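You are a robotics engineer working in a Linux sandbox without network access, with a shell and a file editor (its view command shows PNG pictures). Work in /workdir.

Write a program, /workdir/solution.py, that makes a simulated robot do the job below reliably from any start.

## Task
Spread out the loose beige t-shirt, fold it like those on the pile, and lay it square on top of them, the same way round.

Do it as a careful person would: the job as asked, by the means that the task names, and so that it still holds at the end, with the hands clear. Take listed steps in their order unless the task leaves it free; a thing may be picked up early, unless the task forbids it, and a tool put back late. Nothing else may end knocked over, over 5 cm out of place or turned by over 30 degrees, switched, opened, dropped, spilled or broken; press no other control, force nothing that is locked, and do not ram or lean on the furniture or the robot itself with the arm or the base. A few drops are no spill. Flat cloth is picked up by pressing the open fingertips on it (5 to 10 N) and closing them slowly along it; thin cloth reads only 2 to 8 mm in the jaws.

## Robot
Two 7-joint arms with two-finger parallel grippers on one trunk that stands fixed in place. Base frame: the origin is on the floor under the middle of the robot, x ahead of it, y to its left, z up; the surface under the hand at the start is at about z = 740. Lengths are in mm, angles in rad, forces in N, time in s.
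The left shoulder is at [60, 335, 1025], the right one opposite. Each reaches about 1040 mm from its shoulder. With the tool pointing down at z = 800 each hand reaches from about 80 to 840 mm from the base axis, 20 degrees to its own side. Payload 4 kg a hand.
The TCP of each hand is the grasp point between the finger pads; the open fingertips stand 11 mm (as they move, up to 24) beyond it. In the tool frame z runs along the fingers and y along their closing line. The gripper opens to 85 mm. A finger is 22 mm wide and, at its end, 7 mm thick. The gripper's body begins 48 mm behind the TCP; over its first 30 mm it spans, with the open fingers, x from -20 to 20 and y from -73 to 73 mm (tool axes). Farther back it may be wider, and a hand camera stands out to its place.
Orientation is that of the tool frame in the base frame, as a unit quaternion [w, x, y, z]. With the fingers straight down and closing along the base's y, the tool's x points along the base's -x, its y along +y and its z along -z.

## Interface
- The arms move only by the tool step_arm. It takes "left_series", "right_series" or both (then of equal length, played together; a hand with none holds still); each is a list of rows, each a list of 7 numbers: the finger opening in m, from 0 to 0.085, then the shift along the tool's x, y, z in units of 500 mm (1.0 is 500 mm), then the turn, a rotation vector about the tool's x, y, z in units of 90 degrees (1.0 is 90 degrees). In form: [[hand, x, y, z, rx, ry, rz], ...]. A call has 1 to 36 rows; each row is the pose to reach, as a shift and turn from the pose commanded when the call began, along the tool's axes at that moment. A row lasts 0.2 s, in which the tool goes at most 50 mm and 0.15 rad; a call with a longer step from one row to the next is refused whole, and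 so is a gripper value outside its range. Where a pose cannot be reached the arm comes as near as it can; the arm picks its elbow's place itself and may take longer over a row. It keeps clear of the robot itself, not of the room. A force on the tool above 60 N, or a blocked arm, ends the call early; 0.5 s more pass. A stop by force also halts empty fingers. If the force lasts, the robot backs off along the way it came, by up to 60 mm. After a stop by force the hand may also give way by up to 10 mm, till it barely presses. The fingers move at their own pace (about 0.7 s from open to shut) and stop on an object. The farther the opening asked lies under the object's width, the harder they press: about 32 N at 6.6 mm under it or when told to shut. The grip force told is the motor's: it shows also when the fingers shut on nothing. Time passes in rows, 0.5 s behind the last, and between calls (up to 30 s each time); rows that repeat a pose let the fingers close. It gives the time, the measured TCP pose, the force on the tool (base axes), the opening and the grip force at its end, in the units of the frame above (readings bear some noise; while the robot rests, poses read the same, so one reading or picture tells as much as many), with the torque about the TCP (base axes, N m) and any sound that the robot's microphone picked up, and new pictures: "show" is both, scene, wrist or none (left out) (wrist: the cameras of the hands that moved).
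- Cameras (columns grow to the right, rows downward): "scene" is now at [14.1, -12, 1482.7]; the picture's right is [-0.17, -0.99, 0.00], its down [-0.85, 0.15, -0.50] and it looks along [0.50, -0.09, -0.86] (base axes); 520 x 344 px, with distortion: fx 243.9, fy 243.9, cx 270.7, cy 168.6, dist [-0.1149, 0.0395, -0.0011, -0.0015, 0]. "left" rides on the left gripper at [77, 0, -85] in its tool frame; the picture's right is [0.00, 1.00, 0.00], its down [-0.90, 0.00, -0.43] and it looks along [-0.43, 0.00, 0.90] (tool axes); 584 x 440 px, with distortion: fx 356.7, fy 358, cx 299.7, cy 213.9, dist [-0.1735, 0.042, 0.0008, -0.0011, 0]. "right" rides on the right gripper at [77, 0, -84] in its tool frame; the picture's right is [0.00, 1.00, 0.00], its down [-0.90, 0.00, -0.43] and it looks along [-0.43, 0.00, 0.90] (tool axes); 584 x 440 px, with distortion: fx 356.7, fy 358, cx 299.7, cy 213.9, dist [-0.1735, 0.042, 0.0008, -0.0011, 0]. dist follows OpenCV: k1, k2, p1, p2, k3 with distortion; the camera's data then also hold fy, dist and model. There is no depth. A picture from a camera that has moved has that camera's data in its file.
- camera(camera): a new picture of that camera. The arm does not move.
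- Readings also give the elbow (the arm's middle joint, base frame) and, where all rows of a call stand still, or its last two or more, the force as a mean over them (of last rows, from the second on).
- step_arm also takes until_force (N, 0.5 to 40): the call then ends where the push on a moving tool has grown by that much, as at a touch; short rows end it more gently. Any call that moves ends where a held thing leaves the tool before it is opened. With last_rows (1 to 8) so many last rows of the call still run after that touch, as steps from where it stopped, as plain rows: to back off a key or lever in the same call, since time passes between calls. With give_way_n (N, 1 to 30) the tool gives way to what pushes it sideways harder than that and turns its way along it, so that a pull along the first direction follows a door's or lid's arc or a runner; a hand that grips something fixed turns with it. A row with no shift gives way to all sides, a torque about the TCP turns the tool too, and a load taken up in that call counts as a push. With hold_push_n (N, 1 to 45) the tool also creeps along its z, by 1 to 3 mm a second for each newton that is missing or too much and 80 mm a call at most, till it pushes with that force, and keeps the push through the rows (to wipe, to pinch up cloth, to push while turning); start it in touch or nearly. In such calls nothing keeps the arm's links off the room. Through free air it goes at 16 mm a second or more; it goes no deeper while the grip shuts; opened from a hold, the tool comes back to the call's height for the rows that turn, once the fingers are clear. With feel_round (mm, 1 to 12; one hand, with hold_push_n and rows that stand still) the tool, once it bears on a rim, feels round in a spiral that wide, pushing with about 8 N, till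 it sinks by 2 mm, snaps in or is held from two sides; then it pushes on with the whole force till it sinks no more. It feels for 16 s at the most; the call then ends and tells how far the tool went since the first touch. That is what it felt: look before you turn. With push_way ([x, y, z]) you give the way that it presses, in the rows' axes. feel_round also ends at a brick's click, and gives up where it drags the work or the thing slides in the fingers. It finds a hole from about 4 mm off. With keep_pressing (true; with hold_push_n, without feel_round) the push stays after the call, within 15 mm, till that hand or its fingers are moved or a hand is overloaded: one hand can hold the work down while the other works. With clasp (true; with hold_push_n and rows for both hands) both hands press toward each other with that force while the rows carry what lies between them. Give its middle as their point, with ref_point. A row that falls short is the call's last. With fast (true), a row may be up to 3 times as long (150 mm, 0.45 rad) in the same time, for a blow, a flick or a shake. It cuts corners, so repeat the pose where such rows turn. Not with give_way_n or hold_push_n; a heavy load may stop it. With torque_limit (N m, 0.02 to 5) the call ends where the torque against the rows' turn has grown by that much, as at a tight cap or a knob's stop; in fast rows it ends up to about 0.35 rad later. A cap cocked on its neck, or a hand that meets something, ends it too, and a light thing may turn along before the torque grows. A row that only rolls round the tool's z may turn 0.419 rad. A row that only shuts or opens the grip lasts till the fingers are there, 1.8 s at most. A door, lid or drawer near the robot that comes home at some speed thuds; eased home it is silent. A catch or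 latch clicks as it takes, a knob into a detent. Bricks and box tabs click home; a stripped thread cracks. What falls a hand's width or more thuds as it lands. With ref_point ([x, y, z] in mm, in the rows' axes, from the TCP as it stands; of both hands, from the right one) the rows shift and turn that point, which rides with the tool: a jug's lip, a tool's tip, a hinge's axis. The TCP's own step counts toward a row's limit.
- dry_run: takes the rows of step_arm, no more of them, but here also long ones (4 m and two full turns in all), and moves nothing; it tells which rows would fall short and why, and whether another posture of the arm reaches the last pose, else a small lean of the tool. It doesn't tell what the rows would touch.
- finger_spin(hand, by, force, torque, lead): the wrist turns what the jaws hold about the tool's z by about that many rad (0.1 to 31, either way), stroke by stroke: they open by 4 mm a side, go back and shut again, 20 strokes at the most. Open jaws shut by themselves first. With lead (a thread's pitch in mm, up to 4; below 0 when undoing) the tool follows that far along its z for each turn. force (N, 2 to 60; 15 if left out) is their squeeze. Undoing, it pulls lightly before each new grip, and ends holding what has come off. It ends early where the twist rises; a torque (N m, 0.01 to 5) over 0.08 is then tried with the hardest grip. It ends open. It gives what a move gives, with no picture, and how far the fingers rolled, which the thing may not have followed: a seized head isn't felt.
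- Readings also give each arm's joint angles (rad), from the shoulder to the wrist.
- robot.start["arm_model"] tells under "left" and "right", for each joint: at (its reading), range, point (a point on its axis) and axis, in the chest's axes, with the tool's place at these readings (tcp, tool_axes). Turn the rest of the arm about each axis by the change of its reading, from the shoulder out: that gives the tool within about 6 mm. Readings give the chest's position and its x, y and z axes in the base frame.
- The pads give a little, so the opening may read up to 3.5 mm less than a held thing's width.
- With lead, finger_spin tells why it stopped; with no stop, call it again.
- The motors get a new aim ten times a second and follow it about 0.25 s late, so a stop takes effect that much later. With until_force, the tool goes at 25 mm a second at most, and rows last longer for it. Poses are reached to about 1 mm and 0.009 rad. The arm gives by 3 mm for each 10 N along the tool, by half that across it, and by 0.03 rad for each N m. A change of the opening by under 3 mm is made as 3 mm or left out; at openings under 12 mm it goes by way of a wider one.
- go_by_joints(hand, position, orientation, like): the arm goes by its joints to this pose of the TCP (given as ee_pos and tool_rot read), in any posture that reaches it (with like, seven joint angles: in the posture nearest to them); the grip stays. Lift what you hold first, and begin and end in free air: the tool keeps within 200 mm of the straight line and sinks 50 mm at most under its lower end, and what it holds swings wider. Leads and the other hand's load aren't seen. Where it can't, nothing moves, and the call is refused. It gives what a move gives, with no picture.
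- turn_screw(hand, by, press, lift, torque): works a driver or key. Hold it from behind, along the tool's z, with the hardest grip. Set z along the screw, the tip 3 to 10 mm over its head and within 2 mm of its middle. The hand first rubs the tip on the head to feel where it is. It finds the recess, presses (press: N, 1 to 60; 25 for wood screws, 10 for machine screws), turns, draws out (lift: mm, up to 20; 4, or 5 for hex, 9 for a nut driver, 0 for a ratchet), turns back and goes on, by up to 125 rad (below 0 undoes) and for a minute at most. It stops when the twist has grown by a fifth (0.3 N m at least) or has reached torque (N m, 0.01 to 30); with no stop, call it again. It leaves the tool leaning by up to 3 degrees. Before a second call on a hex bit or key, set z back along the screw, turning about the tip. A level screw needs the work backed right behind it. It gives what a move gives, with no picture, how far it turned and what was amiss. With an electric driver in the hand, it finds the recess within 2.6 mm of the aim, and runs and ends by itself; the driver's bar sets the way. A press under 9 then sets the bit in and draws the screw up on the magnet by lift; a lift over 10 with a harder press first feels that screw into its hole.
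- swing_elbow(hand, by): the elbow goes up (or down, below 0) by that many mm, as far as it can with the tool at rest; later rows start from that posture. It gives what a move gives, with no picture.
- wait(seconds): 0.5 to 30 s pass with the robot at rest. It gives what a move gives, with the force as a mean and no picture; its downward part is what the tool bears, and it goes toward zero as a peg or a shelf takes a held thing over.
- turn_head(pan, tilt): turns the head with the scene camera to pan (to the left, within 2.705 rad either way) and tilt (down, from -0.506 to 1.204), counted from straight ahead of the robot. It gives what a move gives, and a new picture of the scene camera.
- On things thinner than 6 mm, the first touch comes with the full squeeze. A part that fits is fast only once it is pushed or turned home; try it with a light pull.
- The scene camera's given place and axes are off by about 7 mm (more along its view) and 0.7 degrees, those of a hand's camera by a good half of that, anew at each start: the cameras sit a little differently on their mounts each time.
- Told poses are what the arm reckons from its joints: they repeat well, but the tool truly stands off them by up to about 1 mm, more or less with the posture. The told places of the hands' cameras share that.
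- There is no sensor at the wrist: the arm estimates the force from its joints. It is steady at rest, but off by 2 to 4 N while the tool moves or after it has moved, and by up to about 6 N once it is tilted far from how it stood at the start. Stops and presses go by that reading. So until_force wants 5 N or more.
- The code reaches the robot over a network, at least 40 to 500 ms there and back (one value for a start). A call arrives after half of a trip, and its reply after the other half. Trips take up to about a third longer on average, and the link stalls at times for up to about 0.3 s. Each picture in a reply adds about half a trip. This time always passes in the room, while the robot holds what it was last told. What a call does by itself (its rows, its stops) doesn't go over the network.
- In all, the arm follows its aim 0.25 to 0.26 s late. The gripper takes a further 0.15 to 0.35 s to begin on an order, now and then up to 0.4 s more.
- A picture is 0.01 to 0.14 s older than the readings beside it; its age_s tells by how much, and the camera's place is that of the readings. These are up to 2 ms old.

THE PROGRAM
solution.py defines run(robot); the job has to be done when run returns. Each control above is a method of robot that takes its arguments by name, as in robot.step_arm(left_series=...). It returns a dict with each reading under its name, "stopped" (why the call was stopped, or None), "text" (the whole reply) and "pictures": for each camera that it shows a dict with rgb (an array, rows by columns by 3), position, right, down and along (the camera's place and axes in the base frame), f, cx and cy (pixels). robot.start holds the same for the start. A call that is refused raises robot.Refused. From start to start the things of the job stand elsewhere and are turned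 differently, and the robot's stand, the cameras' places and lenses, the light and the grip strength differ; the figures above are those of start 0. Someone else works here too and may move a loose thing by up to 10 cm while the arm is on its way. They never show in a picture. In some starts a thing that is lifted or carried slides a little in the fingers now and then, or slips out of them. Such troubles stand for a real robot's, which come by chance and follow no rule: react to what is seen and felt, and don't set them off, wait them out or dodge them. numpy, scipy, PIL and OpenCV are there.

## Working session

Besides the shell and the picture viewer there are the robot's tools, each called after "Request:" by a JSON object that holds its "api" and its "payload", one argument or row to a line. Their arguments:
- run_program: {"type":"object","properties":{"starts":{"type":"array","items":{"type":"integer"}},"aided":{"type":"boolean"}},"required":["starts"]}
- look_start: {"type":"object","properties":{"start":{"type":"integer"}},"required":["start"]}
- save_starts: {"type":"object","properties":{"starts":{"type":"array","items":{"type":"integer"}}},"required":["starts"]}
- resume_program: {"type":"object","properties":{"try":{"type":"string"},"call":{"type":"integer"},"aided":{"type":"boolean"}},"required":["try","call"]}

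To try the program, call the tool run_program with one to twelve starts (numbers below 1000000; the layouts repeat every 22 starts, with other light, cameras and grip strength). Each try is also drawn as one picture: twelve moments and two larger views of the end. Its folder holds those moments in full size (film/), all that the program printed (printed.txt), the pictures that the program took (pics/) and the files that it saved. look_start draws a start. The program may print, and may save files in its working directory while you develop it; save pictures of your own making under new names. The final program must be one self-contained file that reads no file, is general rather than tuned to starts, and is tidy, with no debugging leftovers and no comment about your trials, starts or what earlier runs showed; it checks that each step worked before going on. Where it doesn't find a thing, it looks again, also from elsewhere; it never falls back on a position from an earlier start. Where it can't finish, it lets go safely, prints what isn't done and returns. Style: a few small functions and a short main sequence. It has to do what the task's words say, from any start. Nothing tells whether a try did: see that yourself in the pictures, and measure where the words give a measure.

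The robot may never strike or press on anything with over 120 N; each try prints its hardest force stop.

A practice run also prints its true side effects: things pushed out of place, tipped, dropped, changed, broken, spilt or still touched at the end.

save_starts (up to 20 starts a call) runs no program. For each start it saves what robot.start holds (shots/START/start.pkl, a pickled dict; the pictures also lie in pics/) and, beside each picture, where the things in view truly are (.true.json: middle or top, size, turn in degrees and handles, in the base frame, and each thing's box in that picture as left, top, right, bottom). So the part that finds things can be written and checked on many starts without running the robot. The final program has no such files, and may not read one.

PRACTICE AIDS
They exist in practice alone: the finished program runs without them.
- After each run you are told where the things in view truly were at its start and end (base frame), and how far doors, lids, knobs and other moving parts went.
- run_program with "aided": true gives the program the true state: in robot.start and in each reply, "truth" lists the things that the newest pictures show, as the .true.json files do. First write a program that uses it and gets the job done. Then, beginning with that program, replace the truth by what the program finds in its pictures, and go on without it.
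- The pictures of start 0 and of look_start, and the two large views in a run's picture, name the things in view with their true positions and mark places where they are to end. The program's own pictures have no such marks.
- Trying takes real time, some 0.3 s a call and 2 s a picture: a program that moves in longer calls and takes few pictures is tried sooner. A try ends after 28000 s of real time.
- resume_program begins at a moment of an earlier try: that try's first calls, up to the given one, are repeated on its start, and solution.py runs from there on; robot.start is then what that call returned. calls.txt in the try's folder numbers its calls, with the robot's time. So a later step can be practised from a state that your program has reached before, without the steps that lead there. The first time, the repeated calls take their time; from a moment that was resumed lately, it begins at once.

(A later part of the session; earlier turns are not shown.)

Request:
{"api": "run_program", "payload": {
  "starts": [242,243,244,245,246,247,249,250,251,253,255,257],
  "aided": true
}}

```text
start 242: the program ran to its end; ended at 426 s after 82 calls; force stops 0; side effects: none; picture: runs/052_start242/film.png
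truly, at the start (base frame, mm): beige t-shirt middle [467.0, -50.0, 745.0], its own corners (two of the hem, then the upper outer ends) [[486.0, 284.0, 748.0], [712.0, -157.0, 742.0], [431.0, -213.0, 752.0], [531.0, 272.0, 741.0]], the middle of its top edge [656.0, -93.0, 742.0], 54% lying open; folded beige t-shirt middle [469.0, -594.0, 769.0], turned -89.0 degrees; folded beige t-shirt middle [486.0, -589.0, 749.0], turned -91.0 degrees
truly, at the end (base frame, mm): beige t-shirt middle [467.0, -50.0, 745.0], its own corners (two of the hem, then the upper outer ends) [[486.0, 284.0, 748.0], [712.0, -157.0, 742.0], [431.0, -213.0, 752.0], [531.0, 272.0, 741.0]], the middle of its top edge [656.0, -93.0, 742.0], 54% lying open; folded beige t-shirt middle [469.0, -594.0, 769.0], turned -89.0 degrees; folded beige t-shirt middle [486.0, -589.0, 749.0], turned -91.0 degrees; blue laundry tote middle [745.0, 450.0, 782.0], turned 0.0 degrees

start 243: the program ran to its end; ended at 401 s after 82 calls; force stops 0; side effects: none; picture: runs/052_start243/film.png
truly, at the start (base frame, mm): beige t-shirt middle [452.0, 79.0, 745.0], its own corners (two of the hem, then the upper outer ends) [[456.0, 414.0, 748.0], [702.0, -18.0, 742.0], [423.0, -85.0, 752.0], [502.0, 403.0, 741.0]], the middle of its top edge [643.0, 45.0, 742.0], 54% lying open; folded beige t-shirt middle [419.0, -444.0, 769.0], turned -89.0 degrees; folded beige t-shirt middle [436.0, -439.0, 749.0], turned -91.0 degrees
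truly, at the end (base frame, mm): beige t-shirt middle [452.0, 79.0, 745.0], its own corners (two of the hem, then the upper outer ends) [[456.0, 414.0, 748.0], [702.0, -18.0, 742.0], [423.0, -85.0, 752.0], [502.0, 403.0, 741.0]], the middle of its top edge [643.0, 45.0, 742.0], 54% lying open; folded beige t-shirt middle [419.0, -444.0, 769.0], turned -89.0 degrees; folded beige t-shirt middle [436.0, -439.0, 749.0], turned -91.0 degrees; blue laundry tote middle [695.0, 600.0, 782.0], turned 0.0 degrees

start 244: the program crashed; ended at 84 s after 17 calls; force stops 0; side effects: none; picture: runs/052_start244/film.png
truly, at the start (base frame, mm): beige t-shirt middle [466.0, 31.0, 745.0], its own corners (two of the hem, then the upper outer ends) [[445.0, 365.0, 748.0], [722.0, -46.0, 742.0], [449.0, -135.0, 752.0], [491.0, 358.0, 741.0]], the middle of its top edge [658.0, 11.0, 742.0], 54% lying open; folded beige t-shirt middle [419.0, -494.0, 769.0], turned -89.0 degrees; folded beige t-shirt middle [436.0, -489.0, 749.0], turned -91.0 degrees
truly, at the end (base frame, mm): beige t-shirt middle [466.0, 31.0, 745.0], its own corners (two of the hem, then the upper outer ends) [[445.0, 365.0, 748.0], [722.0, -46.0, 742.0], [449.0, -135.0, 752.0], [491.0, 358.0, 741.0]], the middle of its top edge [658.0, 11.0, 742.0], 54% lying open; folded beige t-shirt middle [419.0, -494.0, 769.0], turned -89.0 degrees; folded beige t-shirt middle [436.0, -489.0, 749.0], turned -91.0 degrees
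Traceback (most recent call last):
  File "solution.py", line 861, in run
    arms.park()
    ~~~~~~~~~^^
  File "solution.py", line 475, in park
    self.unfurl([hand])
    ~~~~~~~~~~~^^^^^^^^
  File "solution.py", line 462, in unfurl
    self.state = self.robot.go_by_joints(hand=hand, position=place.tolist(), like=ELBOW_UP,
                 ~~~~~~~~~~~~~~~~~~~~~~~^^^^^^^^^^^^^^^^^^^^^^^^^^^^^^^^^^^^^^^^^^^^^^^^^^^
Refused: it found no way there; nothing moved

During handling of the above exception, another exception occurred:

Traceback (most recent call last):
  File "solution.py", line 865, in run
    a=Arms(robot); a.unfurl(HANDS); robot.start.update({k:v for k,v in a.state.items() if k!='truth'}); _r(robot)
                                                                                                        ~~^^^^^^^
  File "solution.py", line 862, in run
    except (Trouble,robot.Refused) as e: print(out,'OUTER',e,file=log,flush=True); arms.unfurl(HANDS)
                                                                                   ~~~~~~~~~~~^^^^^^^
  File "solution.py", line 462, in unfurl
    self.state = self.robot.go_by_joints(hand=hand, position=place.tolist(), like=ELBOW_UP,
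                 ~~~~~~~~~~~~~~~~~~~~~~~^^^^^^^^^^^^^^^^^^^^^^^^^^^^^^^^^^^^^^^^^^^^^^^^^^^
Refused: it found no way there; nothing moved

start 245: the program ran to its end; ended at 382 s after 82 calls; force stops 0; side effects: none; picture: runs/052_start245/film.png
truly, at the start (base frame, mm): beige t-shirt middle [502.0, 20.0, 745.0], its own corners (two of the hem, then the upper outer ends) [[522.0, 354.0, 748.0], [747.0, -88.0, 742.0], [465.0, -143.0, 752.0], [567.0, 341.0, 741.0]], the middle of its top edge [691.0, -23.0, 742.0], 54% lying open; folded beige t-shirt middle [469.0, -494.0, 769.0], turned -89.0 degrees; folded beige t-shirt middle [486.0, -489.0, 749.0], turned -91.0 degrees
truly, at the end (base frame, mm): beige t-shirt middle [502.0, 20.0, 745.0], its own corners (two of the hem, then the upper outer ends) [[522.0, 354.0, 748.0], [747.0, -88.0, 742.0], [465.0, -143.0, 752.0], [567.0, 341.0, 741.0]], the middle of its top edge [691.0, -23.0, 742.0], 54% lying open; folded beige t-shirt middle [469.0, -494.0, 769.0], turned -89.0 degrees; folded beige t-shirt middle [486.0, -489.0, 749.0], turned -91.0 degrees; blue laundry tote middle [745.0, 550.0, 782.0], turned 0.0 degrees

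start 246: the program ran to its end; ended at 423 s after 82 calls; force stops 0; side effects: none; picture: runs/052_start246/film.png
truly, at the start (base frame, mm): beige t-shirt middle [511.0, 1.0, 745.0], its own corners (two of the hem, then the upper outer ends) [[524.0, 335.0, 748.0], [759.0, -102.0, 742.0], [478.0, -163.0, 752.0], [570.0, 324.0, 741.0]], the middle of its top edge [701.0, -38.0, 742.0], 54% lying open; blue laundry tote middle [695.0, 550.0, 782.0], turned 0.0 degrees; folded beige t-shirt middle [419.0, -494.0, 769.0], turned -89.0 degrees; folded beige t-shirt middle [436.0, -489.0, 749.0], turned -91.0 degrees
truly, at the end (base frame, mm): beige t-shirt middle [511.0, 1.0, 745.0], its own corners (two of the hem, then the upper outer ends) [[524.0, 335.0, 748.0], [759.0, -102.0, 742.0], [478.0, -163.0, 752.0], [570.0, 324.0, 741.0]], the middle of its top edge [701.0, -38.0, 742.0], 54% lying open; folded beige t-shirt middle [419.0, -494.0, 769.0], turned -89.0 degrees; blue laundry tote middle [695.0, 550.0, 782.0], turned 0.0 degrees; folded beige t-shirt middle [436.0, -489.0, 749.0], turned -91.0 degrees

start 247: the program ran to its end; ended at 435 s after 82 calls; force stops 0; side effects: none; picture: runs/052_start247/film.png
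truly, at the start (base frame, mm): beige t-shirt middle [422.0, 51.0, 745.0], its own corners (two of the hem, then the upper outer ends) [[431.0, 385.0, 748.0], [670.0, -50.0, 742.0], [390.0, -113.0, 752.0], [476.0, 374.0, 741.0]], the middle of its top edge [612.0, 13.0, 742.0], 54% lying open; folded beige t-shirt middle [419.0, -494.0, 769.0], turned -89.0 degrees; folded beige t-shirt middle [436.0, -489.0, 749.0], turned -91.0 degrees
truly, at the end (base frame, mm): beige t-shirt middle [422.0, 51.0, 745.0], its own corners (two of the hem, then the upper outer ends) [[431.0, 385.0, 748.0], [670.0, -50.0, 742.0], [390.0, -113.0, 752.0], [476.0, 374.0, 741.0]], the middle of its top edge [612.0, 13.0, 742.0], 54% lying open; folded beige t-shirt middle [419.0, -494.0, 769.0], turned -89.0 degrees; blue laundry tote middle [695.0, 550.0, 782.0], turned 0.0 degrees; folded beige t-shirt middle [436.0, -489.0, 749.0], turned -91.0 degrees

start 249: the program ran to its end; ended at 397 s after 82 calls; force stops 0; side effects: none; picture: runs/052_start249/film.png
truly, at the start (base frame, mm): beige t-shirt middle [485.0, 54.0, 745.0], its own corners (two of the hem, then the upper outer ends) [[532.0, 385.0, 748.0], [721.0, -74.0, 742.0], [436.0, -106.0, 752.0], [576.0, 369.0, 741.0]], the middle of its top edge [670.0, -5.0, 742.0], 54% lying open
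truly, at the end (base frame, mm): beige t-shirt middle [485.0, 54.0, 745.0], its own corners (two of the hem, then the upper outer ends) [[532.0, 385.0, 748.0], [721.0, -74.0, 742.0], [436.0, -106.0, 752.0], [576.0, 369.0, 741.0]], the middle of its top edge [670.0, -5.0, 742.0], 54% lying open; folded beige t-shirt middle [419.0, -494.0, 769.0], turned -89.0 degrees; blue laundry tote middle [695.0, 550.0, 782.0], turned 0.0 degrees; folded beige t-shirt middle [436.0, -489.0, 749.0], turned -91.0 degrees

start 250: the program ran to its end; ended at 398 s after 82 calls; force stops 0; side effects: none; picture: runs/052_start250/film.png
truly, at the start (base frame, mm): beige t-shirt middle [439.0, 9.0, 745.0], its own corners (two of the hem, then the upper outer ends) [[472.0, 342.0, 748.0], [680.0, -109.0, 742.0], [396.0, -153.0, 752.0], [517.0, 327.0, 741.0]], the middle of its top edge [626.0, -42.0, 742.0], 54% lying open; blue laundry tote middle [695.0, 550.0, 782.0], turned 0.0 degrees; folded beige t-shirt middle [419.0, -494.0, 769.0], turned -89.0 degrees; folded beige t-shirt middle [436.0, -489.0, 749.0], turned -91.0 degrees
truly, at the end (base frame, mm): beige t-shirt middle [439.0, 9.0, 745.0], its own corners (two of the hem, then the upper outer ends) [[472.0, 342.0, 748.0], [680.0, -109.0, 742.0], [396.0, -153.0, 752.0], [517.0, 327.0, 741.0]], the middle of its top edge [626.0, -42.0, 742.0], 54% lying open; folded beige t-shirt middle [419.0, -494.0, 769.0], turned -89.0 degrees; blue laundry tote middle [695.0, 550.0, 782.0], turned 0.0 degrees; folded beige t-shirt middle [436.0, -489.0, 749.0], turned -91.0 degrees

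start 251: the program ran to its end; ended at 388 s after 82 calls; force stops 0; side effects: none; picture: runs/052_start251/film.png
truly, at the start (base frame, mm): beige t-shirt middle [461.0, 156.0, 745.0], its own corners (two of the hem, then the upper outer ends) [[478.0, 490.0, 748.0], [707.0, 50.0, 742.0], [426.0, -7.0, 752.0], [523.0, 478.0, 741.0]], the middle of its top edge [650.0, 114.0, 742.0], 54% lying open; folded beige t-shirt middle [419.0, -394.0, 769.0], turned -89.0 degrees; folded beige t-shirt middle [436.0, -389.0, 749.0], turned -91.0 degrees; blue laundry tote middle [695.0, 650.0, 782.0], turned 0.0 degrees
truly, at the end (base frame, mm): beige t-shirt middle [461.0, 156.0, 745.0], its own corners (two of the hem, then the upper outer ends) [[478.0, 490.0, 748.0], [707.0, 50.0, 742.0], [426.0, -7.0, 752.0], [523.0, 478.0, 741.0]], the middle of its top edge [650.0, 114.0, 742.0], 54% lying open; folded beige t-shirt middle [419.0, -394.0, 769.0], turned -89.0 degrees; folded beige t-shirt middle [436.0, -389.0, 749.0], turned -91.0 degrees; blue laundry tote middle [695.0, 650.0, 782.0], turned 0.0 degrees

start 253: the program crashed; ended at 313 s after 65 calls; force stops 0; side effects: none; picture: runs/052_start253/film.png
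truly, at the start (base frame, mm): beige t-shirt middle [466.0, -101.0, 745.0], its own corners (two of the hem, then the upper outer ends) [[487.0, 233.0, 748.0], [711.0, -210.0, 742.0], [429.0, -264.0, 752.0], [532.0, 220.0, 741.0]], the middle of its top edge [655.0, -145.0, 742.0], 54% lying open; folded beige t-shirt middle [469.0, -594.0, 769.0], turned -89.0 degrees; folded beige t-shirt middle [486.0, -589.0, 749.0], turned -91.0 degrees
truly, at the end (base frame, mm): beige t-shirt middle [466.0, -101.0, 745.0], its own corners (two of the hem, then the upper outer ends) [[487.0, 233.0, 748.0], [711.0, -210.0, 742.0], [429.0, -264.0, 752.0], [532.0, 220.0, 741.0]], the middle of its top edge [655.0, -145.0, 742.0], 54% lying open; folded beige t-shirt middle [469.0, -594.0, 769.0], turned -89.0 degrees; folded beige t-shirt middle [486.0, -589.0, 749.0], turned -91.0 degrees
Traceback (most recent call last):
  File "solution.py", line 861, in run
    arms.park()
    ~~~~~~~~~^^
  File "solution.py", line 475, in park
    self.unfurl([hand])
    ~~~~~~~~~~~^^^^^^^^
  File "solution.py", line 462, in unfurl
    self.state = self.robot.go_by_joints(hand=hand, position=place.tolist(), like=ELBOW_UP,
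                 ~~~~~~~~~~~~~~~~~~~~~~~^^^^^^^^^^^^^^^^^^^^^^^^^^^^^^^^^^^^^^^^^^^^^^^^^^^
Refused: it found no way there; nothing moved

During handling of the above exception, another exception occurred:

Traceback (most recent call last):
  File "solution.py", line 865, in run
    a=Arms(robot); a.unfurl(HANDS); robot.start.update({k:v for k,v in a.state.items() if k!='truth'}); _r(robot)
                                                                                                        ~~^^^^^^^
  File "solution.py", line 862, in run
    except (Trouble,robot.Refused) as e: print(out,'OUTER',e,file=log,flush=True); arms.unfurl(HANDS)
                                                                                   ~~~~~~~~~~~^^^^^^^
  File "solution.py", line 462, in unfurl
    self.state = self.robot.go_by_joints(hand=hand, position=place.tolist(), like=ELBOW_UP,
                 ~~~~~~~~~~~~~~~~~~~~~~~^^^^^^^^^^^^^^^^^^^^^^^^^^^^^^^^^^^^^^^^^^^^^^^^^^^
Refused: it found no way there; nothing moved

start 255: the program ran to its end; ended at 382 s after 82 calls; force stops 0; side effects: none; picture: runs/052_start255/film.png
truly, at the start (base frame, mm): beige t-shirt middle [508.0, -30.0, 745.0], its own corners (two of the hem, then the upper outer ends) [[510.0, 305.0, 748.0], [758.0, -125.0, 742.0], [480.0, -194.0, 752.0], [556.0, 295.0, 741.0]], the middle of its top edge [699.0, -63.0, 742.0], 54% lying open; folded beige t-shirt middle [419.0, -544.0, 769.0], turned -89.0 degrees; folded beige t-shirt middle [436.0, -539.0, 749.0], turned -91.0 degrees
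truly, at the end (base frame, mm): beige t-shirt middle [508.0, -30.0, 745.0], its own corners (two of the hem, then the upper outer ends) [[510.0, 305.0, 748.0], [758.0, -125.0, 742.0], [480.0, -194.0, 752.0], [556.0, 295.0, 741.0]], the middle of its top edge [699.0, -63.0, 742.0], 54% lying open; blue laundry tote middle [695.0, 500.0, 782.0], turned 0.0 degrees; folded beige t-shirt middle [419.0, -544.0, 769.0], turned -89.0 degrees; folded beige t-shirt middle [436.0, -539.0, 749.0], turned -91.0 degrees

start 257: the program ran to its end; ended at 379 s after 82 calls; force stops 0; side effects: none; picture: runs/052_start257/film.png
truly, at the start (base frame, mm): beige t-shirt middle [480.0, 132.0, 745.0], its own corners (two of the hem, then the upper outer ends) [[422.0, 461.0, 748.0], [744.0, 83.0, 742.0], [483.0, -35.0, 752.0], [469.0, 459.0, 741.0]], the middle of its top edge [674.0, 134.0, 742.0], 54% lying open; blue laundry tote middle [695.0, 650.0, 782.0], turned 0.0 degrees; folded beige t-shirt middle [419.0, -394.0, 769.0], turned -89.0 degrees; folded beige t-shirt middle [436.0, -389.0, 749.0], turned -91.0 degrees
truly, at the end (base frame, mm): beige t-shirt middle [480.0, 132.0, 745.0], its own corners (two of the hem, then the upper outer ends) [[422.0, 461.0, 748.0], [744.0, 83.0, 742.0], [483.0, -35.0, 752.0], [469.0, 459.0, 741.0]], the middle of its top edge [674.0, 134.0, 742.0], 54% lying open; folded beige t-shirt middle [419.0, -394.0, 769.0], turned -89.0 degrees; folded beige t-shirt middle [436.0, -389.0, 749.0], turned -91.0 degrees; blue laundry tote middle [695.0, 650.0, 782.0], turned 0.0 degrees
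```

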